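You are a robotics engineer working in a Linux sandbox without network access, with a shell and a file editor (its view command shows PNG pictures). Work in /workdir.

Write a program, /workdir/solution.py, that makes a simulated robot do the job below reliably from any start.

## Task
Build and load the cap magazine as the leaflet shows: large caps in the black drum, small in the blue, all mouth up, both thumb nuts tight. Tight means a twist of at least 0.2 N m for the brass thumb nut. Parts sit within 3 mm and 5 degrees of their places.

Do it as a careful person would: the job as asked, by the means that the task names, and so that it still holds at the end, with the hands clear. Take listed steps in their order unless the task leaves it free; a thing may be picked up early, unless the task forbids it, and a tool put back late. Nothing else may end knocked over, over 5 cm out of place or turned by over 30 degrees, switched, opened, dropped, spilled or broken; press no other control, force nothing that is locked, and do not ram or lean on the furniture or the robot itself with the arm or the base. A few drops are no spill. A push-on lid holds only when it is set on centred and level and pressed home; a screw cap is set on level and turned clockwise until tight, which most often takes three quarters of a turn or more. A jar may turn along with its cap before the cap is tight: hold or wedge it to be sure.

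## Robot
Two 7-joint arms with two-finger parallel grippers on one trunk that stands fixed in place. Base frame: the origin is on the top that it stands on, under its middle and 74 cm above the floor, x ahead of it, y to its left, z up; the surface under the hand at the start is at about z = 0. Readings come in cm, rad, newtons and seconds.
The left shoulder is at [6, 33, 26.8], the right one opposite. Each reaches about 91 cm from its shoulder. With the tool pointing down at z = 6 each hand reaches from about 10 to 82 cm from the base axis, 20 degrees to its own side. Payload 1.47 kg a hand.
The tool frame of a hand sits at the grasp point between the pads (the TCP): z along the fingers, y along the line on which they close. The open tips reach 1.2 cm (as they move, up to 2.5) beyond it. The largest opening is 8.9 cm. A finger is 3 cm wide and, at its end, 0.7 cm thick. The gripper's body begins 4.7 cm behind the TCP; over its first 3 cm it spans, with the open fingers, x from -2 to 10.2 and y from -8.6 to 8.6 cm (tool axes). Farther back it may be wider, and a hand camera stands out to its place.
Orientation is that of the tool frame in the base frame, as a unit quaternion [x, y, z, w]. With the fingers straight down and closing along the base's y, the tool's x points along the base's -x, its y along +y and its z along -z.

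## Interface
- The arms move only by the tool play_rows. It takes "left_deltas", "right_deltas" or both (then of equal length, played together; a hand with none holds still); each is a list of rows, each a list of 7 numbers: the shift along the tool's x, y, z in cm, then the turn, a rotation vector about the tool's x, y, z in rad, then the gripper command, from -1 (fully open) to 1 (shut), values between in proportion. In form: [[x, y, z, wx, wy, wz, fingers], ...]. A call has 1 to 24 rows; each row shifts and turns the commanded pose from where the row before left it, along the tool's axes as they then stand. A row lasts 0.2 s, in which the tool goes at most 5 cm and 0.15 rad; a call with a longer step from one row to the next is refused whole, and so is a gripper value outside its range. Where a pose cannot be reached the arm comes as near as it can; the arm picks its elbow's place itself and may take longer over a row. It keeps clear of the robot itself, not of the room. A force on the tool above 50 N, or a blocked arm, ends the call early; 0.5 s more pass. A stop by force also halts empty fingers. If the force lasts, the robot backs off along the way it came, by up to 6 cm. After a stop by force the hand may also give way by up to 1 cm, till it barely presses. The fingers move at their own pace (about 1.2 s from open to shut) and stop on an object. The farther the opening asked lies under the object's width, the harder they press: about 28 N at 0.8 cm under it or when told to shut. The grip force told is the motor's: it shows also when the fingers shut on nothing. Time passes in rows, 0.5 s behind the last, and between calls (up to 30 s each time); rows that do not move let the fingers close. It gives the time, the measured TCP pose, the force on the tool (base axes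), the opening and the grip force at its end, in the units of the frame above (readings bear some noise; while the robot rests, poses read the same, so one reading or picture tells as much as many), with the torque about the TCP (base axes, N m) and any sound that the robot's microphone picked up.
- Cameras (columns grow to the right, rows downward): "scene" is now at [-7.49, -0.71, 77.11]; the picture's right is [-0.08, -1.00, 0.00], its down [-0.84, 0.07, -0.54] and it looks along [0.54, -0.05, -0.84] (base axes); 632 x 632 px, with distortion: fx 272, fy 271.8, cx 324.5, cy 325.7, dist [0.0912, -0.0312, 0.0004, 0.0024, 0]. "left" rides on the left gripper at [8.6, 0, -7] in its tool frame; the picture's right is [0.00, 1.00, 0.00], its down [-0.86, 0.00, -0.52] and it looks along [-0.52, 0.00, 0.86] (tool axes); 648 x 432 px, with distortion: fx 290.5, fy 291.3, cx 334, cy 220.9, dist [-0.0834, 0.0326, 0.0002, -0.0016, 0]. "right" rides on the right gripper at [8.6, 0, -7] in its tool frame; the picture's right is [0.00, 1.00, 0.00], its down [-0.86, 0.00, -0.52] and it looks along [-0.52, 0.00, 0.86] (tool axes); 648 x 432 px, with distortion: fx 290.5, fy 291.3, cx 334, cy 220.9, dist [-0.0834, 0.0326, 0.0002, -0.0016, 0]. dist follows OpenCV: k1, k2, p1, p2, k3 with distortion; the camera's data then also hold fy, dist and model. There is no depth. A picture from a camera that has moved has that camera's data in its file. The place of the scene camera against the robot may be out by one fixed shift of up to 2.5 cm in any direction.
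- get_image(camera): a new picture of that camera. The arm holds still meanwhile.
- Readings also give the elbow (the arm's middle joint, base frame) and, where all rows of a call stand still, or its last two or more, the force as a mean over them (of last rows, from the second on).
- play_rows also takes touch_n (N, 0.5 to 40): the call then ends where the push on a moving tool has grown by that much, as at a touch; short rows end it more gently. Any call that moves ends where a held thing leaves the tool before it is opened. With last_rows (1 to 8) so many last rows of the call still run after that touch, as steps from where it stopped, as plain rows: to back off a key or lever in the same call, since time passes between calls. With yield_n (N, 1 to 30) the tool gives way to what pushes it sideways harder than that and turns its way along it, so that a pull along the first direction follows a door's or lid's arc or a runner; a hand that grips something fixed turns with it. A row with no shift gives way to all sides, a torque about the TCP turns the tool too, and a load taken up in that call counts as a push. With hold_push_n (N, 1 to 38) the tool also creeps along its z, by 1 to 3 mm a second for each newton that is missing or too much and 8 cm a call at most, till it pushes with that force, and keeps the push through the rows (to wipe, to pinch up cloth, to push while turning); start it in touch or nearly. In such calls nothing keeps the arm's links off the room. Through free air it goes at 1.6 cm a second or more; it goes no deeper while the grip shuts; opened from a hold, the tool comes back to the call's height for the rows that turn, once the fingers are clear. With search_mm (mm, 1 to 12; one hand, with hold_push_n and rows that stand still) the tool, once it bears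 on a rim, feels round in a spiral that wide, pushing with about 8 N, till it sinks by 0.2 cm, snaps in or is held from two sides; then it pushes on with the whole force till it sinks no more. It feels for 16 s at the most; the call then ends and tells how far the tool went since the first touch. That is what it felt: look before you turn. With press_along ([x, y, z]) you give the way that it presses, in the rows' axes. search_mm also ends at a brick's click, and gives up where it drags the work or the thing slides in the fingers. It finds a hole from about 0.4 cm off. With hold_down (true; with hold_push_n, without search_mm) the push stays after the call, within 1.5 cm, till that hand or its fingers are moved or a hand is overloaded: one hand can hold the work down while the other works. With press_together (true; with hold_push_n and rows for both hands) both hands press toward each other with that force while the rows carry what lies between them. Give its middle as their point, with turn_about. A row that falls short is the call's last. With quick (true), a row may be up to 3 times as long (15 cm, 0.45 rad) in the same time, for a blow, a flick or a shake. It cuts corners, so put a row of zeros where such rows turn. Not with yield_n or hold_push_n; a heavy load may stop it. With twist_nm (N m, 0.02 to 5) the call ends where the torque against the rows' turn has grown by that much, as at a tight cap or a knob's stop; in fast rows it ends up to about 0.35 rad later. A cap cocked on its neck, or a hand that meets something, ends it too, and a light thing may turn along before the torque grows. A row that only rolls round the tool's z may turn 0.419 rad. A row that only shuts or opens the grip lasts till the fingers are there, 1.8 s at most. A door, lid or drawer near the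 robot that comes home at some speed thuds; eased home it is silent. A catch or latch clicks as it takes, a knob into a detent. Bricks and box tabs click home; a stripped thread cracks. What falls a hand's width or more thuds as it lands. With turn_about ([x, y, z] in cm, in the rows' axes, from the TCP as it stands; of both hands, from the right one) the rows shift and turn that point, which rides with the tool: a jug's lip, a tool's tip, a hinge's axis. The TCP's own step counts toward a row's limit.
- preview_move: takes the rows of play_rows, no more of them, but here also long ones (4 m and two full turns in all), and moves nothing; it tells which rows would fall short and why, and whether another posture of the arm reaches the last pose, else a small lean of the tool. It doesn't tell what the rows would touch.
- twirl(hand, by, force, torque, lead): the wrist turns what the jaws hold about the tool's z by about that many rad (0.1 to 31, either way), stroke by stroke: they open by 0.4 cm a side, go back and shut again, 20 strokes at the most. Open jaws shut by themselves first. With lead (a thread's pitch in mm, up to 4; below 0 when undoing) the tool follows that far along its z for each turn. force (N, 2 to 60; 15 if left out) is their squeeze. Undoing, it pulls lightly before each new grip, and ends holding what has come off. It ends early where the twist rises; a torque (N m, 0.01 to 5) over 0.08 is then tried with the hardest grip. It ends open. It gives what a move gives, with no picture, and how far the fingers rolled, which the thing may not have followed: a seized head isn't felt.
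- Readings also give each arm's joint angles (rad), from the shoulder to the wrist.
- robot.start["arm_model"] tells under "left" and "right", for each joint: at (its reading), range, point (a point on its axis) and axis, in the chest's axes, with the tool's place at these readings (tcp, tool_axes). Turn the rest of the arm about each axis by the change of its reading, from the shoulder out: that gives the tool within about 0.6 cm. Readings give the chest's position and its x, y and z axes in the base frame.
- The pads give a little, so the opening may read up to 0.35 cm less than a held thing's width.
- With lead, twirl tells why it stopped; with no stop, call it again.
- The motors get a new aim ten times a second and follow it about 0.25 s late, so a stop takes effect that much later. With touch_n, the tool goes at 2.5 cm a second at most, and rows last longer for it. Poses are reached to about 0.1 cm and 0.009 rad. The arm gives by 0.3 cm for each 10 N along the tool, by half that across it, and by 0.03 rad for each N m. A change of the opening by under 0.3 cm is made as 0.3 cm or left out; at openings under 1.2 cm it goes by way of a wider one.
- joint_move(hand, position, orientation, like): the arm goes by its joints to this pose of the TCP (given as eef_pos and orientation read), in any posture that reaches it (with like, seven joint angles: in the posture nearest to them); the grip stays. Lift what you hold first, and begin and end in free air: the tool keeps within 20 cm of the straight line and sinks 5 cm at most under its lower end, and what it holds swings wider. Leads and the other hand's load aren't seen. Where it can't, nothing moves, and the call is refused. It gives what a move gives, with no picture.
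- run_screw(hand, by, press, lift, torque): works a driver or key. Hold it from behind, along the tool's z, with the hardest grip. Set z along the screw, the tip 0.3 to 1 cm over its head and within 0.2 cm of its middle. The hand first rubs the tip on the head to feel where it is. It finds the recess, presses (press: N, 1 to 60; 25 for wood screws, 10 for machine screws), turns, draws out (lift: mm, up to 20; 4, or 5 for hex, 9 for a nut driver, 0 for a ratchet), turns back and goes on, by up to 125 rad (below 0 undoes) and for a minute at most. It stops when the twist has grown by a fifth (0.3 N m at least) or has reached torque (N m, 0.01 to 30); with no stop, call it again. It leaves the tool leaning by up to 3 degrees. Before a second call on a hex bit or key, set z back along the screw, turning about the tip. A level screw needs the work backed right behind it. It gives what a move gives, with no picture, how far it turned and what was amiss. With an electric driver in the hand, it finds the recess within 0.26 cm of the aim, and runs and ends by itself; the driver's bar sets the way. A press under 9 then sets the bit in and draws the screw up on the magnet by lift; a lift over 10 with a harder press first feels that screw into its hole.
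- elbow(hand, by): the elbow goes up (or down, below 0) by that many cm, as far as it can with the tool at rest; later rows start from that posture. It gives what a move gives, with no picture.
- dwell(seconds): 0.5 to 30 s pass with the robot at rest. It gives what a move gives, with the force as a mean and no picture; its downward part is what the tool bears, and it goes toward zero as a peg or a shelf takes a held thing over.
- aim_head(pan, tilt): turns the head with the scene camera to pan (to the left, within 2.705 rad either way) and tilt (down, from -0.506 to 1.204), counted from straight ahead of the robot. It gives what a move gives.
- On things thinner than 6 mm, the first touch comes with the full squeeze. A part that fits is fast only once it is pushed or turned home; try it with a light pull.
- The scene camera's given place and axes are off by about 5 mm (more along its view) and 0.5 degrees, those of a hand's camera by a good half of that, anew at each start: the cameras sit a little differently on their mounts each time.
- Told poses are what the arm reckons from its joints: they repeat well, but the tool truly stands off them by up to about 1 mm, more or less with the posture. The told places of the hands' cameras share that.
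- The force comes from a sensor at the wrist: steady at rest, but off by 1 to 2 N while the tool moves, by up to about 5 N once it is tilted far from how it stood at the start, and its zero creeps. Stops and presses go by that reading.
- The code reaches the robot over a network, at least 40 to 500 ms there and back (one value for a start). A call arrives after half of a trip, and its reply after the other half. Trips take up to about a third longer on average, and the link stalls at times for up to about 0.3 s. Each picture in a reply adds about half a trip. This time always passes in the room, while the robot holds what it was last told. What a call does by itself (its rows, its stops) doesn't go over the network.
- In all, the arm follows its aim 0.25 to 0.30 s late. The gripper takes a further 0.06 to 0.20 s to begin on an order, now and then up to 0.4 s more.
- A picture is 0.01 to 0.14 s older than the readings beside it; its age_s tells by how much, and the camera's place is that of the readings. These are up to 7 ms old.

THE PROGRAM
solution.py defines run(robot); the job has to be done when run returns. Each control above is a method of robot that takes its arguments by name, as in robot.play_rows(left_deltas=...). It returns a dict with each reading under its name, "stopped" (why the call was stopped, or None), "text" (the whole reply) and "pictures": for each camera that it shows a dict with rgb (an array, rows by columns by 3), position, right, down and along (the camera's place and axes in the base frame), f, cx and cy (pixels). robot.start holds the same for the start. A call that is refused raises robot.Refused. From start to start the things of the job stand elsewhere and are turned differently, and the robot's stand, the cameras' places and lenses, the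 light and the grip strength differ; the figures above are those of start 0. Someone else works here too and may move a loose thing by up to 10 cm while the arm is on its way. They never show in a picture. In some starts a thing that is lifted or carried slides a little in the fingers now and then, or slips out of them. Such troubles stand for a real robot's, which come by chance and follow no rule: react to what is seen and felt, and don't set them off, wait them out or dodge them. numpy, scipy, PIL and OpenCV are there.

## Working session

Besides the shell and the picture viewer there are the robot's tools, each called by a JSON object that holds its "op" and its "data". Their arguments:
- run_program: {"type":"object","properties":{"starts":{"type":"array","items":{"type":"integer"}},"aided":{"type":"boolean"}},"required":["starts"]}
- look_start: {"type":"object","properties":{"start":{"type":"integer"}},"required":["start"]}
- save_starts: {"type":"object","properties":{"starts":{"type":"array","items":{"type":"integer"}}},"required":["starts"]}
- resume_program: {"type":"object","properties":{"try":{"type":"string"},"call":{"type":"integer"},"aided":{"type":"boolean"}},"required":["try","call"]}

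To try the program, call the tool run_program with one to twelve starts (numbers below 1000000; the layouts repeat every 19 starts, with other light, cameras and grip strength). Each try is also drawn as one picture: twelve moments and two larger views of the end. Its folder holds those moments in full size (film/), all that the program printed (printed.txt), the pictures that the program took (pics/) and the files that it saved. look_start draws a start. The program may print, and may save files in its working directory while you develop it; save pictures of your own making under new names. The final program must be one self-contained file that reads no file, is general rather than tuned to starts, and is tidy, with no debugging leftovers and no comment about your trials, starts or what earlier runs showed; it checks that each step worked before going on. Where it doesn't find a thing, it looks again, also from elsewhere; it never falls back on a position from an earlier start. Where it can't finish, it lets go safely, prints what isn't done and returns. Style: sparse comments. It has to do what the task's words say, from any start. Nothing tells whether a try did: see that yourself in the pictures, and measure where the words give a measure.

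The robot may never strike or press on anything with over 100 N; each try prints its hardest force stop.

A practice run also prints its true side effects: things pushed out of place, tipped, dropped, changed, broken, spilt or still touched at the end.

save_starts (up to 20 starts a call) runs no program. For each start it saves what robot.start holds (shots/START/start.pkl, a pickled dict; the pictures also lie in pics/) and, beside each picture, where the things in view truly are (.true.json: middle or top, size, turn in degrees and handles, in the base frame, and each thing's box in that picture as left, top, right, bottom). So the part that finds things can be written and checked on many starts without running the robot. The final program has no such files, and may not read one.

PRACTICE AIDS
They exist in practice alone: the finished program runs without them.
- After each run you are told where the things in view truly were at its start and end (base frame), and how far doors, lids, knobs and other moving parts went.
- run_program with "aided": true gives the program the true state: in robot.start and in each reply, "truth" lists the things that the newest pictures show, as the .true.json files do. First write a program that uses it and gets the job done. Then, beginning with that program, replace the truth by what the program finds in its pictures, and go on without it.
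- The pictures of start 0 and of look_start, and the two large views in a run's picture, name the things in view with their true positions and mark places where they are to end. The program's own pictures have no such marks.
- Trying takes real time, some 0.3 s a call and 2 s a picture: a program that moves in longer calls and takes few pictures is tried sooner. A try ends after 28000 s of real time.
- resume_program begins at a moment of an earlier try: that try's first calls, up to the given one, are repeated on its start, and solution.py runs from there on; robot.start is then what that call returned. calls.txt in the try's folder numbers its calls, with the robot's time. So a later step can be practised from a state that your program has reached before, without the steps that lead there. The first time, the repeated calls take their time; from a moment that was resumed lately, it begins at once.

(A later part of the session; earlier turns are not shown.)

```bash
cd /workdir; cat src/a_geometry.py src/b_parts.py src/c_vision.py
```

```text
"""Builds and loads the cap magazine: drums, caps, cover, thumb nuts. Lengths in cm, angles in rad."""
import itertools
from collections import Counter
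from contextlib import contextmanager
from dataclasses import dataclass
from functools import cached_property, partial

import cv2
import numpy as np
from scipy.optimize import least_squares
from scipy.spatial.transform import Rotation

UP = np.array([0.0, 0.0, 1.0])


def unit(v):
    return v / (np.linalg.norm(v, axis=-1, keepdims=True) + 1e-12)


def dot(a, b):
    return (a * b).sum(-1)


def cross(a, b):
    return a[..., [1, 2, 0]] * b[..., [2, 0, 1]] - a[..., [2, 0, 1]] * b[..., [1, 2, 0]]


def wrap(angle, period=2 * np.pi):
    return (angle + period / 2) % period - period / 2


def ramp(value, low, high):
    return np.clip((value - low) / (high - low), 0, 1)


def frame(at=(0, 0, 0), turn=(0, 0, 0)):
    """Poses (4 x 4) from places and rotation vectors."""
    at, turn = np.broadcast_arrays(np.asarray(at, float), np.asarray(turn, float))
    pose = np.zeros(at.shape[:-1] + (4, 4))
    pose[..., :3, :3] = Rotation.from_rotvec(turn.reshape(-1, 3).copy()).as_matrix().reshape(at.shape + (3,))
    pose[..., :3, 3] = at
    pose[..., 3, 3] = 1
    return pose


def yawed(angle):
    return frame(turn=np.multiply.outer(angle, UP))


def pitched(angle):
    return frame(turn=np.multiply.outer(angle, (0, 1, 0)))


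def raised(pose, height):
    return frame(np.multiply.outer(height, UP)) @ pose


def place_of(pose):
    return pose[..., :3, 3]


def turn_of(pose):
    return Rotation.from_matrix(pose[..., :3, :3]).as_rotvec()


def yaw_of(pose):
    return np.arctan2(-pose[..., 0, 1], pose[..., 1, 1])


def apart(a, b):
    """Distance over the table between two poses."""
    return np.linalg.norm((place_of(a) - place_of(b))[..., :2], axis=-1)


def carried(pose, points):
    return np.asarray(points, float) @ np.swapaxes(pose[..., :3, :3], -1, -2) + pose[..., None, :3, 3]


def box(xs, ys, zs):
    return np.array(list(itertools.product(xs, ys, zs)), float)


def lathe(*profile, at=(0, 0), sides=36):
    """Points of a round body from its (radius, height) pairs."""
    a = np.arange(sides) * 2 * np.pi / sides
    return np.vstack([np.c_[at[0] + r * np.cos(a), at[1] + r * np.sin(a), np.full(sides, z)] for r, z in profile])


def slab(half_x, half_y, corner, *heights):
    """Points of a plate with round corners."""
    centres = itertools.product((corner - half_x, half_x - corner), (corner - half_y, half_y - corner))
    return np.vstack([lathe(*[(corner, z) for z in heights], at=at) for at in centres])


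# The things of the job. Each has its origin in the middle of its foot.

@dataclass(frozen=True, eq=False)
class Kind:
    name: str
    tint: str
    body: np.ndarray        # the convex piece that shows in that tint
    edges: tuple            # convex outlines for a fine fit; a flat one shows only from its own side
    solids: tuple           # prisms to keep clear of: half x, half y, corner radius, top
    count: int = 1
    period: float = 0.0     # turn after which it looks the same, 0 if round
    width: float = 0.0      # where it is gripped
    floor: float = 0.0      # height of the finger tips over its foot
    clear: float = 0.55     # least score of a fine fit

    @property
    def height(self):
        return max(solid[3] for solid in self.solids)

    @cached_property
    def radius(self):
        return np.linalg.norm(self.body[:, :2], axis=1).max()

    @cached_property
    def shell(self):
        """Points over its foot and around its rim."""
        if not self.period:
            return self.body[::3]
        half_x, half_y, corner, top = self.solids[0]
        grid = box(np.arange(-12, 12.1, 1.5), np.arange(-12, 12.1, 1.5), (0,))
        inside = np.linalg.norm(np.maximum(abs(grid[:, :2]) - (half_x, half_y), 0), axis=1) < corner
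        rim = np.unique(slab(half_x + corner, half_y + corner, corner, 0, top).round(3), axis=0)
        return np.vstack([grid[inside], rim[::3]])


BASE_TOP, DISC_TOP, POST_TOP, STUD_TOP = 1.4, 1.4, 4.1, 5.6
POST_OFFSET, POCKET_RING, NUT_FOOT, NUT_RUN = 5.6, 3.6, 4.6, 0.85
POCKETS = yawed(np.radians([90, 30, 150, -30, -150, -90])) @ frame((POCKET_RING, 0, 0))
SCREWS = box((-5.2, 5.2), (-11.6, 11.6), (BASE_TOP,))
LABELS = box((-5.6, 5.6), (-POST_OFFSET, POST_OFFSET), (BASE_TOP,))


def cap(name, radius, height, floor):
    dome = [(radius * np.sin(a), radius * (1 - np.cos(a))) for a in (0.4, 0.8, 1.2, np.pi / 2)]
    body = lathe(*dome, (radius, height))
    return Kind(name, "copper", body, (body, lathe((0.78 * radius, height))), ((0, 0, radius, height),),
                count=6, width=2 * radius, floor=floor)


def drum(name, tint, pocket):
    body = lathe((4.9, 0), (4.9, DISC_TOP), sides=60)
    pockets = [lathe((pocket, DISC_TOP), at=at[:2]) for at in place_of(POCKETS)]
    return Kind(name, tint, body, (body, *pockets), ((0, 0, 4.9, DISC_TOP), (0, 0, 1.3, 2.6)),
                period=np.pi / 3, width=2.6, floor=1.5)


LARGE_CAP = cap("large cap", 0.8, 2.0, 0.8)
SMALL_CAP = cap("small cap", 0.65, 1.6, 0.65)
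BLACK_DRUM = drum("black drum", "dark", 0.9)
BLUE_DRUM = drum("blue drum", "blue", 0.75)
KNOB = lathe((0.7, 0.5), (1.16, 1.5), (1.16, 2.95))
PANE = (slab(5.2, 11, 4, 0.4), *[lathe((1.05, 0.4), at=(0, y)) for y in (-9.15, 9.15)])
COVER = Kind("cover", "dark", KNOB, (*PANE, KNOB), ((1.2, 7, 4, 0.45), (0, 0, 1.2, 3.1)),
             period=np.pi, width=2.4, floor=1.2, clear=0.38)
NUT_BODY = lathe((0.9, 0), (1.35, 0.7), (1.35, 1.8))
NUT = Kind("thumb nut", "brass", NUT_BODY, (NUT_BODY, lathe((0.43, 1.8)), lathe((0.43, 0))), ((0, 0, 1.35, 1.8),),
           count=2, width=2.7, floor=0.6)
HOLDER = Kind("cap holder", "white", slab(3.8, 5.8, 0.8, 0, 1.5), (), ((3, 5, 0.8, 1.5),), count=2, period=np.pi)
BASE = Kind("base", "copper", slab(6.4, 12.8, 1.2, 0, BASE_TOP), (), ((5.2, 11.6, 1.2, BASE_TOP),), period=np.pi)
POST = lathe((0.85, BASE_TOP), (0.85, POST_TOP), (0.45, STUD_TOP))
SCREW = lathe((0.47, 0.03))
LEAFLET_LEAN, LEAFLET_DEPTH, LEAFLET_TOP = 13.4, 19.3, 26.5
LEAFLET = np.vstack([box((x,), np.linspace(-21, 21, 8), (z,)) for x, z in (
    *np.outer(np.linspace(0, 1, 7), (LEAFLET_LEAN, LEAFLET_TOP)), (LEAFLET_DEPTH, 0))])
METALS = ("copper", "brass")
DRUMS = (BLACK_DRUM, BLUE_DRUM)
CAPS = (LARGE_CAP, SMALL_CAP)
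POCKET_FLOORS = (1.7, 1.9)
LOOSE = (*DRUMS, COVER, HOLDER, NUT, *CAPS)


@dataclass(eq=False)
class Thing:
    kind: Kind
    pose: np.ndarray
    quality: float = 1.0
    disturbed: bool = True      # it may have been dropped or set down, and so may lean
    located: bool = False       # it was fitted to several views at once

    @property
    def middle(self):
        return carried(self.pose, [(0, 0, self.kind.height / 2)])[0]

    @property
    def bottom(self):
        return carried(self.pose, self.kind.shell)[:, 2].min()

    @property
    def upright(self):
        return self.pose[2, 2] > 0.999

    @property
    def on_table(self):
        return self.bottom < 0.2 and (self.upright or not self.kind.period)


@dataclass(eq=False)
class Seat(Thing):
    """A part's place in the magazine."""
    mouth: float = STUD_TOP     # height at which the part's foot meets its guide
    filled: bool = False
    askew: bool = False

# Seeing.

def slides(reach, turn=0.0):
    """Ways in which a fit may shift and turn a thing that rests on a level surface."""
    return np.diag([reach, reach, 0, 0, 0, float(turn)])[[0, 1, 5] if turn else [0, 1]]


class View:
    """A picture, freed of its distortion, with the pose of its camera."""

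    def __init__(self, picture):
        self.focus = np.array([picture["f"], picture["fy"]], float)
        self.centre = np.array([picture["cx"], picture["cy"]], float)
        lens = np.diag([*self.focus, 1.0])
        lens[:2, 2] = self.centre
        self.size = picture["rgb"].shape[:2]
        maps = cv2.initUndistortRectifyMap(lens, np.array(picture["dist"], float), None, lens,
                                           self.size[::-1], cv2.CV_32FC1)
        rgb = cv2.remap(picture["rgb"], *maps, cv2.INTER_CUBIC, borderMode=cv2.BORDER_REPLICATE)
        self.colour = np.log(cv2.GaussianBlur(rgb.astype(np.float32), (0, 0), 0.6) + 8)
        axes = np.array([picture["right"], picture["down"], picture["along"]], float).T
        self.eye = self.told = frame(picture["position"], Rotation.from_matrix(axes).as_rotvec())
        self.open = np.zeros(self.size, np.float32)
        self.open[2:-2, 2:-2] = 1
        self.tints = self.redness = self.light = self.warmth = None

    def correct(self, offset, mount):
        self.eye = offset @ self.told @ mount

    def project(self, points):
        local = (points - place_of(self.eye)) @ self.eye[:3, :3]
        return local[..., :2] / np.maximum(local[..., 2:], 0.5) * self.focus + self.centre

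    def ground(self, pixels, height=0.0):
        """Where the rays through these pixels meet a level plane."""
        flat = (np.asarray(pixels, float) - self.centre) / self.focus
        rays = np.concatenate([flat, np.ones_like(flat[..., :1])], -1) @ self.eye[:3, :3].T
        return place_of(self.eye) + rays * (height - self.eye[2, 3]) / np.minimum(rays[..., 2:], -1e-3)

    def scale(self, point):
        """Pixels to the centimetre at a point."""
        return self.focus[0] / max(1.0, dot(point - place_of(self.eye), self.eye[:3, 2]))

    def sample(self, image, pixels):
        pixels = np.clip(pixels, -9, 9999).astype(np.float32)
        flat = pixels.reshape(-1, pixels.shape[-2], 2)
        return cv2.remap(image, flat, None, cv2.INTER_LINEAR).reshape(pixels.shape[:-1] + image.shape[2:])

    def shadow(self, cloud, grow=0):
        """The pixels that a convex cloud of points covers."""
        mask = np.zeros(self.size, np.uint8)
        cloud = cloud[(cloud - place_of(self.eye)) @ self.eye[:3, 2] > 0.5]
        if len(cloud) > 2:
            hull = cv2.convexHull(self.project(cloud).round().astype(np.int32))
            cv2.fillConvexPoly(mask, hull, 1)
            if grow:
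                cv2.polylines(mask, [hull], True, 1, 2 * grow)
        return mask > 0

    def hide(self, clouds, grow=2):
        for cloud in clouds:
            self.open[self.shadow(cloud, grow)] = 0

    @cached_property
    def orange(self):
        return ramp(self.colour[..., 0] - self.colour[..., 2], 0.3, 0.9)

    def well_open(self):
        return cv2.erode(self.open, np.ones((15, 15)))

    def grade(self):
        """Rates each pixel for each tint, with the table's colour as the reference."""
        warmth = self.colour[..., 0] - self.colour[..., 2]
        grid = np.mgrid[0:self.size[0]:4, 0:self.size[1]:4]
        spots = self.ground(np.stack(grid[::-1], -1))
        near = (spots[..., 0] > -5) & (spots[..., 0] < 85) & (abs(spots[..., 1]) < 50) & (self.open[::4, ::4] > 0)
        plain = (warmth[::4, ::4] < 0.05) & (self.colour[::4, ::4, 0] > np.log(65))
        chosen = near & plain if (near & plain).sum() > 200 else np.ones_like(near)
        bluer = chosen & (warmth[::4, ::4] <= np.percentile(warmth[::4, ::4][chosen], 70))
        red, green, blue = np.moveaxis(self.colour - np.median(self.colour[::4, ::4][bluer], axis=0), -1, 0)
        warm = red - blue
        glare = cv2.dilate((warm > 0.45).astype(np.uint8), np.ones((7, 7))) * np.maximum(red - 0.1, 0)
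        metal = ramp(warm + glare, 0.11, 0.56)
        yellow = ramp(green - blue - 0.6 * warm, -0.03, 0.03)
        self.redness, self.light, self.warmth = red - green, red, warm
        self.tints = {
            "metal": metal,
            "copper": metal * (1 - yellow),
            "brass": metal * yellow,
            "hollow": ramp(self.redness, 0.7, 1.1),
            "blue": ramp(-warm, 0.2, 0.5),
            "dark": ramp(2 * warm - blue, 0.55, 0.95) * (1 - ramp(warm, 0.3, 0.45)),
            "white": ramp(red + warm, 0.2, 0.5) * (1 - ramp(warm, 0.35, 0.5)),
            "table": (1 - ramp(abs(warm), 0.08, 0.2)) * (1 - ramp(abs(green), 0.5, 0.8)),
        }

    def discount(self, base):
        """Keeps as metal only what is not dark and, in the pixels where the base shows, paler than the base."""
        around = cv2.morphologyEx(cv2.medianBlur(self.redness, 5), cv2.MORPH_CLOSE, np.ones((41, 41)))
        keep = np.where(base, ramp(np.minimum(around, 0.95) - self.redness, 0.08, 0.28), 1).astype(np.float32)
        keep *= ramp(self.light, -0.9, -0.55)
        for tint in ("metal", *METALS):
            self.tints[tint] = self.tints[tint] * keep
        self.tints["hollow"] = self.tints["hollow"] * ~base

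    def facing(self, pose):
        return dot(pose[:3, 2], unit(place_of(self.eye) - place_of(pose)))

    def contour(self, pose, outlines):
        """Points along the outlines as this view sees them, and their outward normals in the picture."""
        points, normals = [], []
        for cloud in outlines:
            if points and not np.ptp(cloud[:, 2]) and self.facing(pose) * (1 if cloud[0, 2] else -1) < 0.3:
                continue
            pixels = self.project(carried(pose, cloud))
            ring = cv2.convexHull(pixels.astype(np.float32), returnPoints=False)[:, 0]
            ring = np.append(ring, ring[0])
            sides = np.diff(pixels[ring], axis=0)
            run = np.r_[0, np.cumsum(np.linalg.norm(sides, axis=1) + 1e-9)]
            at = np.linspace(0, run[-1], int(np.clip(4 * np.sqrt(run[-1]), 20, 120)), endpoint=False)
            points.append(np.stack([np.interp(at, run, axis) for axis in cloud[ring].T], -1))
            normals.append(unit(sides[np.searchsorted(run, at, "right") - 1])[:, ::-1] * (1, -1))
        return np.vstack(points), np.vstack(normals)

    def rate(self, poses, points, normals, image, gap):
        """How well poses put a contour on edges (0 to 1), and how much of it is in sight."""
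        pixels = self.project(carried(poses, points))
        inner, outer = pixels - gap * normals, pixels + gap * normals
        seen = self.sample(self.open, inner) * self.sample(self.open, outer)
        step = self.sample(image, inner) - self.sample(image, outer)
        if image.ndim == 3:
            step = np.linalg.norm(step, axis=-1)
            step = step / (step + 0.15)
        return (step * seen).sum(-1) / (seen.sum(-1) + 0.03 * len(points)), seen.mean(-1)

    def fit(self, pose, outlines, ways, image=None, gap=1.0):
        return fit_all({self: self.colour if image is None else image}, pose, outlines, ways, gap)

    def blobs(self, mask):
        """The outlines of a mask's patches, largest first."""
        found, _ = cv2.findContours((mask * self.open > 0.5).astype(np.uint8), cv2.RETR_EXTERNAL,
                                    cv2.CHAIN_APPROX_NONE)
        return sorted((c[:, 0] for c in found if len(c) > 8), key=cv2.contourArea, reverse=True)

    def footprint(self, blob, height):
        """Pose (long side along y) and side lengths of the rectangle around a patch."""
        corners = cv2.boxPoints(cv2.minAreaRect(self.ground(blob, height)[:, :2].astype(np.float32)))
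        short, long = sorted((corners[1] - corners[0], corners[2] - corners[1]), key=np.linalg.norm)
        pose = frame((*corners.mean(0), 0), np.arctan2(-long[0], long[1]) * UP)
        return pose, np.linalg.norm(short), np.linalg.norm(long)


def rate_all(images, pose, poses, outlines, gap):
    """The mean score and share in sight of poses near a given one, over several views with an image each."""
    return np.mean([view.rate(poses, *view.contour(pose, outlines), image, gap) for view, image in images.items()], 0)


def fit_all(images, pose, outlines, ways, gap=1.0):
    """Moves a shape along the ways given (base axes, about its middle) till it lies on the edges."""
    grid = np.array(list(itertools.product((0, -0.5, 0.5, -1, 1), repeat=len(ways))))
    middle = outlines[0].mean(0)
    size = np.linalg.norm(outlines[0] - middle, axis=1).max()
    while True:
        pivot = carried(pose, [middle])[0]
        reach = (np.linalg.norm(ways[:, :3], axis=1) + size * np.linalg.norm(ways[:, 3:], axis=1)).max()
        stride = 0.5 * reach * max(view.scale(pivot) for view in images)
        steps = grid @ ways
        poses = frame(pivot + steps[:, :3], steps[:, 3:]) @ frame(-pivot) @ pose
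        scores, seen = rate_all(images, pose, poses, outlines, max(gap, 0.7 * stride))
        best = scores.argmax()
        pose, ways = poses[best], ways * 0.5
        if stride < 0.3:
            return pose, float(scores[best]), float(seen[best])
```

```bash
cd /workdir; cat src/d_finding.py
```

```text
def find_base(view):
    """The orange plate, or None. Which way round it lies is left open."""
    for blob in view.blobs(view.orange)[:6]:
        pose, short, long = view.footprint(blob, BASE_TOP)
        if 10 < short < 17 and 22 < long < 31:
            pose, score, _ = view.fit(pose, [BASE.body], slides(1.0, 0.06), view.orange)
            if score > 0.35:
                return pose
    return None


def find_leaflet(view, base):
    """The base turned so that its x points to the leaflet, and the middle of the leaflet's front foot."""
    face = [LEAFLET[LEAFLET[:, 0] < LEAFLET_LEAN / 2 + 0.1]]
    fits = []
    for bench in (base, base @ yawed(np.pi)):
        for ahead, aside in itertools.product((22, 28), (-8, 0, 8)):
            start = bench @ frame((ahead, aside, 0))
            pose, score, _ = view.fit(start, face, slides(4, 0.1), 1 - view.tints["table"], gap=1.5)
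            fits.append((score, bench, pose))
    score, bench, pose = max(fits, key=lambda fit: fit[0])
    return (bench, pose) if score > 0.3 else None


def find_screws(view, bench, reach=0.3):
    """Index and measured place of each of the base's screws that shows clearly."""
    found = []
    for index, screw in enumerate(SCREWS):
        pose, score, seen = view.fit(bench @ frame(screw), [SCREW], slides(reach), -view.colour[..., 0], gap=1.3)
        if score > 0.3 and seen > 0.9 and unit(place_of(view.eye) - place_of(pose))[2] > 0.55:
            found.append((index, place_of(pose)))
    return found


def calibrate(sights, bench):
    """Adjusts the base's pose, and each hand's offset and camera mount, to sights (hand, view, screw, pixel)."""
    hands = sorted({sight[0] for sight in sights})

    def unpack(x):
        fixes = {hand: (frame((*m[6:], 0)), frame(m[:3], m[3:6])) for hand, m in zip(hands, x[3:].reshape(-1, 8))}
        return bench @ frame((x[0], x[1], 0), x[2] * UP), fixes

    def errors(x):
        pose, fixes = unpack(x)
        out = [(x[3:].reshape(-1, 8) / (0.8, 0.8, 0.8, 0.015, 0.015, 0.015, 0.3, 0.3)).ravel()]
        for hand, view, index, pixel in sights:
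            view.correct(*fixes[hand])
            out.append(view.project(carried(pose, SCREWS)[index]) - pixel)
        return np.concatenate(out)

    x = np.zeros(3 + 8 * len(hands))
    for loss in ("soft_l1", "cauchy"):
        x = least_squares(errors, x, loss=loss, f_scale=0.7, x_scale="jac").x
    return (*unpack(x), np.median(abs(errors(x))))


def fit_cover(view, knob):
    """Turns the faint pane about its knob till its outline fits."""
    poses = knob @ yawed(np.arange(0, np.pi, 0.05))
    gap = max(1.5, 0.3 * view.scale(place_of(knob)))
    pose = max(poses, key=lambda p: view.rate(p, *view.contour(p, PANE[:1]), view.colour, gap)[0])
    return view.fit(pose, PANE, slides(0.4, 0.05))


def hollow_match(view, kind, pose):
    """From -1 to 1: whether a cap's deep red hollow shows where this pose has its mouth."""
    hollow, body = view.tints["hollow"], view.shadow(carried(pose, kind.body)) & (view.open > 0)
    mouth = view.shadow(carried(pose, kind.edges[1]), 1) & body & (view.facing(pose) > 0.1)

    def peak(area):
        return np.percentile(hollow[area], 88) if area.sum() > 5 else 0.0

    return (2 * peak(mouth) - 1) * ramp(view.facing(pose), 0.1, 0.5) - peak(body & ~mouth)


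def fit_round(view, kinds, pixel, floor):
    """The cap or nut, upright or fallen over, that best explains a patch: score, share in sight, thing.

    On the table the tint tells most; on top of other things it is patchy, and the edges decide.
    """
    def attempt(kind, pitch, heading=0.0):
        lift = kind.radius if pitch == np.pi / 2 else kind.height / 2
        start = frame(view.ground(pixel, floor + lift)) @ yawed(heading) @ pitched(pitch)
        ways = slides(0.4 * kind.radius, 0.35 * (pitch == np.pi / 2))
        pose, score, seen = view.fit(start @ frame((0, 0, -kind.height / 2)), [kind.body], ways,
                                     view.tints["metal"], gap=1.2)
        hollow = hollow_match(view, kind, pose) if kind in CAPS else -2.0 * (pitch > 0)
        merit = score - pitch * (0.035 + 0.08 * (1 - seen)) + hollow * (0.12 if hollow > 0 else 0.04)
        if floor:
            pose, merit = fit_level(view, kind, pose)
        return merit * (seen > 0.35), score, seen, Thing(kind, pose)

    fits = [attempt(kind, 0.0) for kind in kinds]
    if floor or max(fit[0] for fit in fits) < 0.76:
        fits += [attempt(kind, np.pi) for kind in kinds]
        fits += [attempt(kind, np.pi / 2, heading) for kind in kinds for heading in np.arange(6) * np.pi / 3]
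    _, score, seen, thing = max(fits, key=lambda fit: fit[0])
    if floor:
        score = max(fit[1] for fit in fits if fit[2] >= min(seen, 0.55))
    return score, seen, thing


def fit_flat(view, kind, pixel, floor):
    """A drum, a holder or the cover's knob fitted to a patch: score, share in sight, thing."""
    lift = 2.0 if kind is COVER else 1.0
    start = frame(view.ground(pixel, floor + lift) - lift * UP)
    ways = slides(0.4 * kind.radius, 0.4 * (kind is HOLDER))
    fits = [view.fit(start @ yawed(yaw), [kind.body], ways, view.tints[kind.tint], gap=1.2)
            for yaw in np.arange(4 if kind is HOLDER else 1) * np.pi / 4]
    pose, score, seen = max(fits, key=lambda fit: fit[1] * (fit[2] > 0.55))
    return score, seen, Thing(kind, pose)


def identify(view, kinds, pixel, depth, floor):
    """The thing on a floor that best explains a patch around a pixel, with depth pixels to the patch's edge."""
    spot = view.ground(pixel, floor + 1)
    size = depth / view.scale(spot)
    core = pixel + depth * box((-0.6, -0.3, 0, 0.3, 0.6), (-0.6, -0.3, 0, 0.3, 0.6), (0,))[:, :2]
    if kinds[0].tint in METALS:
        tint = max(METALS, key=lambda name: view.sample(view.tints[name], core).sum())
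        kinds = [kind for kind in kinds if kind.tint == tint and 0.45 < size / kind.radius < 3]
        bright = np.median(view.sample(view.warmth, core)) > 0.3 + 0.2 * (floor > 0)
        fits = [fit_round(view, kinds, pixel, floor)] if kinds and bright else []
    else:
        fits = [fit_flat(view, kind, pixel, floor) for kind in kinds if 0.35 < size / kind.radius < 1.5]
    score, seen, thing = max(fits, key=lambda fit: fit[0], default=(0, 0, None))
    if seen < 0.55 or score < (0.33 if floor else 0.42):
        return None
    rim = view.project(lathe((thing.kind.radius + 1.8, 0), at=thing.middle))
    if not floor and (view.sample(view.tints["table"], rim) * view.sample(view.open, rim)).mean() < 0.25:
        return None
    if thing.kind is COVER:
        thing.pose, outline, _ = fit_cover(view, thing.pose)
        if outline < 0.33:
            return None
    thing.quality = score * seen * min(1.0, view.scale(spot) / 14)
    return thing


def find_things(view, kinds, floor_under):
    """The things of these kinds in a view; floor_under gives a pixel's floor, or None to pass it over."""
    things = []
    for tint in ("metal", "blue", "dark", "white"):
        wanted = [kind for kind in kinds if kind.tint == tint or tint == "metal" and kind.tint in METALS]
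        for blob in view.blobs(view.tints[tint]) if wanted else ():
            spot = view.ground(blob.mean(0))
            if np.linalg.norm(spot - place_of(view.eye)) > 60 or cv2.contourArea(blob) < 0.4 * view.scale(spot) ** 2:
                continue
            patch = cv2.fillPoly(np.zeros(view.size, np.uint8), [blob], 1)
            for _ in range(3):
                depth = cv2.distanceTransform(np.pad(patch, 1), cv2.DIST_L2, 5)[1:-1, 1:-1]
                peak = np.array(np.unravel_index(depth.argmax(), depth.shape)[::-1], float)
                core = np.argwhere(depth > 0.8 * depth.max())[:, ::-1]
                pixel = core[np.linalg.norm(core - peak, axis=1) <= depth.max()].mean(0) if len(core) else peak
                floor = floor_under(pixel) if depth.max() > 2 else None
                thing = None if floor is None else identify(view, wanted, pixel, depth.max(), floor)
                if thing is None:
                    break
                things.append(thing)
                patch[view.shadow(carried(thing.pose, thing.kind.body), 2)] = 0
    return things


def fit_leaning(shades, kind, pose):
    """Fits a drum or the cover with any lean and turn, from a pose that has its body about right."""
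    colours = {view: view.colour for view in shades}
    shifts, turns = np.split(np.eye(6), 2)
    pose = fit_all(shades, pose, [kind.body], shifts * kind.radius ** 0.5 * 0.6, 1.5)[0]
    pivot, steps = carried(pose, [kind.body.mean(0)])[0], np.linspace(-0.6, 0.6, 9)
    leans = frame(pivot, box(steps, steps, (0,))) @ frame(-pivot)
    if kind is COVER:
        starts = pose @ yawed(np.arange(0, np.pi, 0.06))
        scores = np.array([rate_all(colours, start, leans @ start, PANE[:1], 4.0)[0] for start in starts])
        start, lean = np.unravel_index(scores.argmax(), scores.shape)
        pose = leans[lean] @ starts[start]
    else:
        for _ in range(2):
            pose = fit_all(shades, pose, [kind.body], np.vstack([0.6 * shifts, 0.4 * turns[:2]]), 1.5)[0]
        poses = pose @ yawed(np.linspace(0, kind.period, 15))
        pose = max(poses, key=lambda p: rate_all(colours, p, p, kind.edges[1:], 2.5)[0])
    for size in (2, 2, 1, 1, 0.5)[2 * (kind is COVER):]:
        for ways in (0.08 * turns, 0.3 * shifts):
            pose, score, seen = fit_all(colours, pose, kind.edges, size * ways)
    return pose, score * (seen > 0.5)


def find_leaning(views, kind, near):
    """A drum or the cover that has fallen near a place, onto whatever it may be, as several views show it."""
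    for view in views:
        view.grade()
    shades = {view: view.tints[kind.tint] for view in views}
    steps = np.arange(-15, 15, 0.6 if kind is COVER else 1.5)
    poses = frame(near + box(steps, steps, np.arange(0, 6.5, 1.5)))
    scores, seen = rate_all(shades, frame(near), poses, [kind.body], 0.7 * np.diff(steps)[0] * views[0].scale(near))
    scores, fits = scores * (seen > 0.55), []
    for _ in range(4 if kind is COVER else 1):
        start = poses[scores.argmax()]
        scores[apart(poses, start) < 2] = 0
        fits.append(fit_leaning(shades, kind, start))
    pose, score = max(fits, key=lambda fit: fit[1])
    return Thing(kind, pose, score)


def find_tumbled(views, kind, near):
    """A cap that has fallen onto something near a place and may lean any way, as several views show it."""
    shades, colours = {view: view.tints["metal"] for view in views}, {view: view.colour for view in views}
    shifts, turns = np.split(np.eye(6), 2)
    leans = yawed(np.arange(30) * 2.4) @ pitched(np.arccos(np.linspace(1, -1, 30)))
    steps = np.arange(-7, 7, 0.35)
    centres = frame(near + box(steps, steps, np.arange(2, 6, 0.35)))
    ball = 1.1 * kind.radius * leans[:, :3, 2]
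    scores, seen = rate_all(shades, frame(near), centres, [ball], 0.3 * views[0].scale(near))
    scores, fits = scores * (seen > 0.55), []

    def judged(pose, score, seen):
        hollow = np.mean([hollow_match(view, kind, pose) for view in views])
        return Thing(kind, pose, score * (seen > 0.55) + 0.12 * hollow, located=True)

    for _ in range(2):
        centre = centres[scores.argmax()]
        scores[apart(centres, centre) < 1.5] = 0
        upright, *leaning = (judged(*fit_all(shades, start, [kind.body], 0.4 * shifts, 1.2))
                             for start in centre @ leans @ frame((0, 0, -kind.height / 2)))
        for thing in (upright, *sorted(leaning, key=lambda t: -t.quality)[:5]):
            for size in (2, 1, 0.5):
                about_mouth = turns + cross(0.5 * kind.height * thing.pose[:3, 2], np.eye(3)) @ shifts
                pose = fit_all(colours, thing.pose, kind.edges, 0.15 * size * shifts)[0]
                thing = judged(*fit_all(colours, pose, kind.edges, 0.2 * size * about_mouth))
            fits.append(thing)
    return max(fits, key=lambda thing: thing.quality)


def fit_level(view, kind, pose):
    """Fits a thing closely by sliding and turning it on what it rests on; gives its pose and score."""
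    if kind in DRUMS:
        poses = pose @ yawed(np.linspace(-0.5, 0.5, 15) * kind.period)
        pose = max(poses, key=lambda p: view.rate(p, *view.contour(p, kind.edges[1:]), view.colour, 2.5)[0])
    turn = 0.04 if kind.period else 0.12 * (abs(pose[2, 2]) < 0.5)
    pose, score, seen = view.fit(pose, kind.edges, slides(0.2, turn))
    return pose, score * (seen > 0.4)


def refine(view, thing):
    """A thing's pose and score after a close fit; a nut may turn out to stand the other way up."""
    poses = [thing.pose]
    if thing.kind is NUT and abs(thing.pose[2, 2]) > 0.5:
        flipped = thing.pose @ frame((0, 0, NUT.height)) @ pitched(np.pi)
        poses.append(view.fit(flipped, [NUT.body], slides(0.5), view.tints["metal"], gap=1.2)[0])
    return max((fit_level(view, thing.kind, pose) for pose in poses), key=lambda fit: fit[1])


def fit_held(view, kind, pose):
    """Where a thing sits between the pads, in which it may have slid or turned."""
    ways = np.array([(0, 0, 0.5, 0, 0, 0)] + [(0, 0, 0, 0, 0, 0.08)] * (kind.period > 0))
    found, score, _ = view.fit(pose, kind.edges, ways)
    before, _ = view.rate(pose, *view.contour(pose, kind.edges), view.colour, 1.0)
    return found if score > max(0.35, before + 0.1 * (kind in CAPS)) and found[2, 3] < pose[2, 3] + 0.2 else pose


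def pocket_shift(view, seat):
    """How far a cap's pocket stands aside because its drum has turned on the post."""
    pose, score, _ = view.fit(seat.pose, [lathe((seat.kind.radius + 0.1, seat.mouth - seat.pose[2, 3]))], slides(0.2))
    aside = seat.pose[:3, 1]
    return aside * dot(aside, place_of(pose) - place_of(seat.pose)) * (score > 0.6)


def fit_rim(view, seat):
    """A seated cap's shift and lean (x and y of each) by its bright rim, the share of rim found, and that in sight."""
    radius, mouth = seat.kind.radius, place_of(seat.pose) + seat.kind.height * UP
    ring, red, level = lathe((radius, 0), sides=48), np.exp(view.colour[..., 0]), np.eye(3)[:2]

    def pixels(x, size=0.87):
        return view.project(carried(frame(mouth + x[..., :2] @ level, cross(UP, x[..., 2:] @ level)), size * ring))

    steps, width = np.linspace(-0.4, 0.4, 17), max(1.3, 0.16 * radius * view.scale(mouth))
    shifts = np.array(list(itertools.product(steps, steps, (0,), (0,))))
    moves = np.array(list(itertools.product((0, -1, 1), repeat=4))) * (0.03, 0.03, 0.09, 0.09)
    best = np.zeros(4)
    for trials in (shifts, *np.multiply.outer(0.75 ** np.arange(12), moves)):
        across = unit(np.roll(pixels(best), -1, 0) - np.roll(pixels(best), 1, 0))[:, ::-1] * (width, -width)
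        at = pixels(best + trials)
        ridge = 2 * view.sample(red, at) - view.sample(red, at + across) - view.sample(red, at - across)
        best = best + trials[ridge.mean(-1).argmax()]
    inside, rim, outside = (view.sample(view.colour, pixels(best, size)) for size in (0.68, 0.87, 1.15))
    found = ramp(np.minimum((rim - inside)[:, 1], (rim - outside)[:, 0]), 0, 0.15)
    seen = view.sample(view.open, pixels(best))
    return best, found @ seen / (seen.sum() + 1), seen.mean()


def stance(views, seat):
    """A seated cap's shift and lean as level vectors; zero if no view shows them."""
    fits, _, seen = map(np.array, zip(*[fit_rim(view, seat) for view in views]))
    rays = np.array([place_of(view.eye) for view in views]) - place_of(seat.pose) - seat.kind.height * UP
    weights = (seen > 0.97) * ramp(np.linalg.norm(unit(rays)[:, :2], axis=1), 0.35, 0.7) / dot(rays, rays)
    return (weights @ fits / (weights.sum() + 1e-9)).reshape(2, 2) @ np.eye(3)[:2]


def sits(view, seat, within=0.35):
    """Whether a view shows a part in its seat."""
    kind = seat.kind
    if kind in CAPS:
        fit, found, seen = fit_rim(view, seat)
        return found > 0.5 and seen > 0.6 and np.linalg.norm(fit[:2]) < within
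    pose, score = fit_level(view, kind, seat.pose)
    turn = wrap(yaw_of(pose) - yaw_of(seat.pose), kind.period) if kind.period else 0.0
    return score > kind.clear and apart(pose, seat.pose) < within and abs(turn) < 0.07
```

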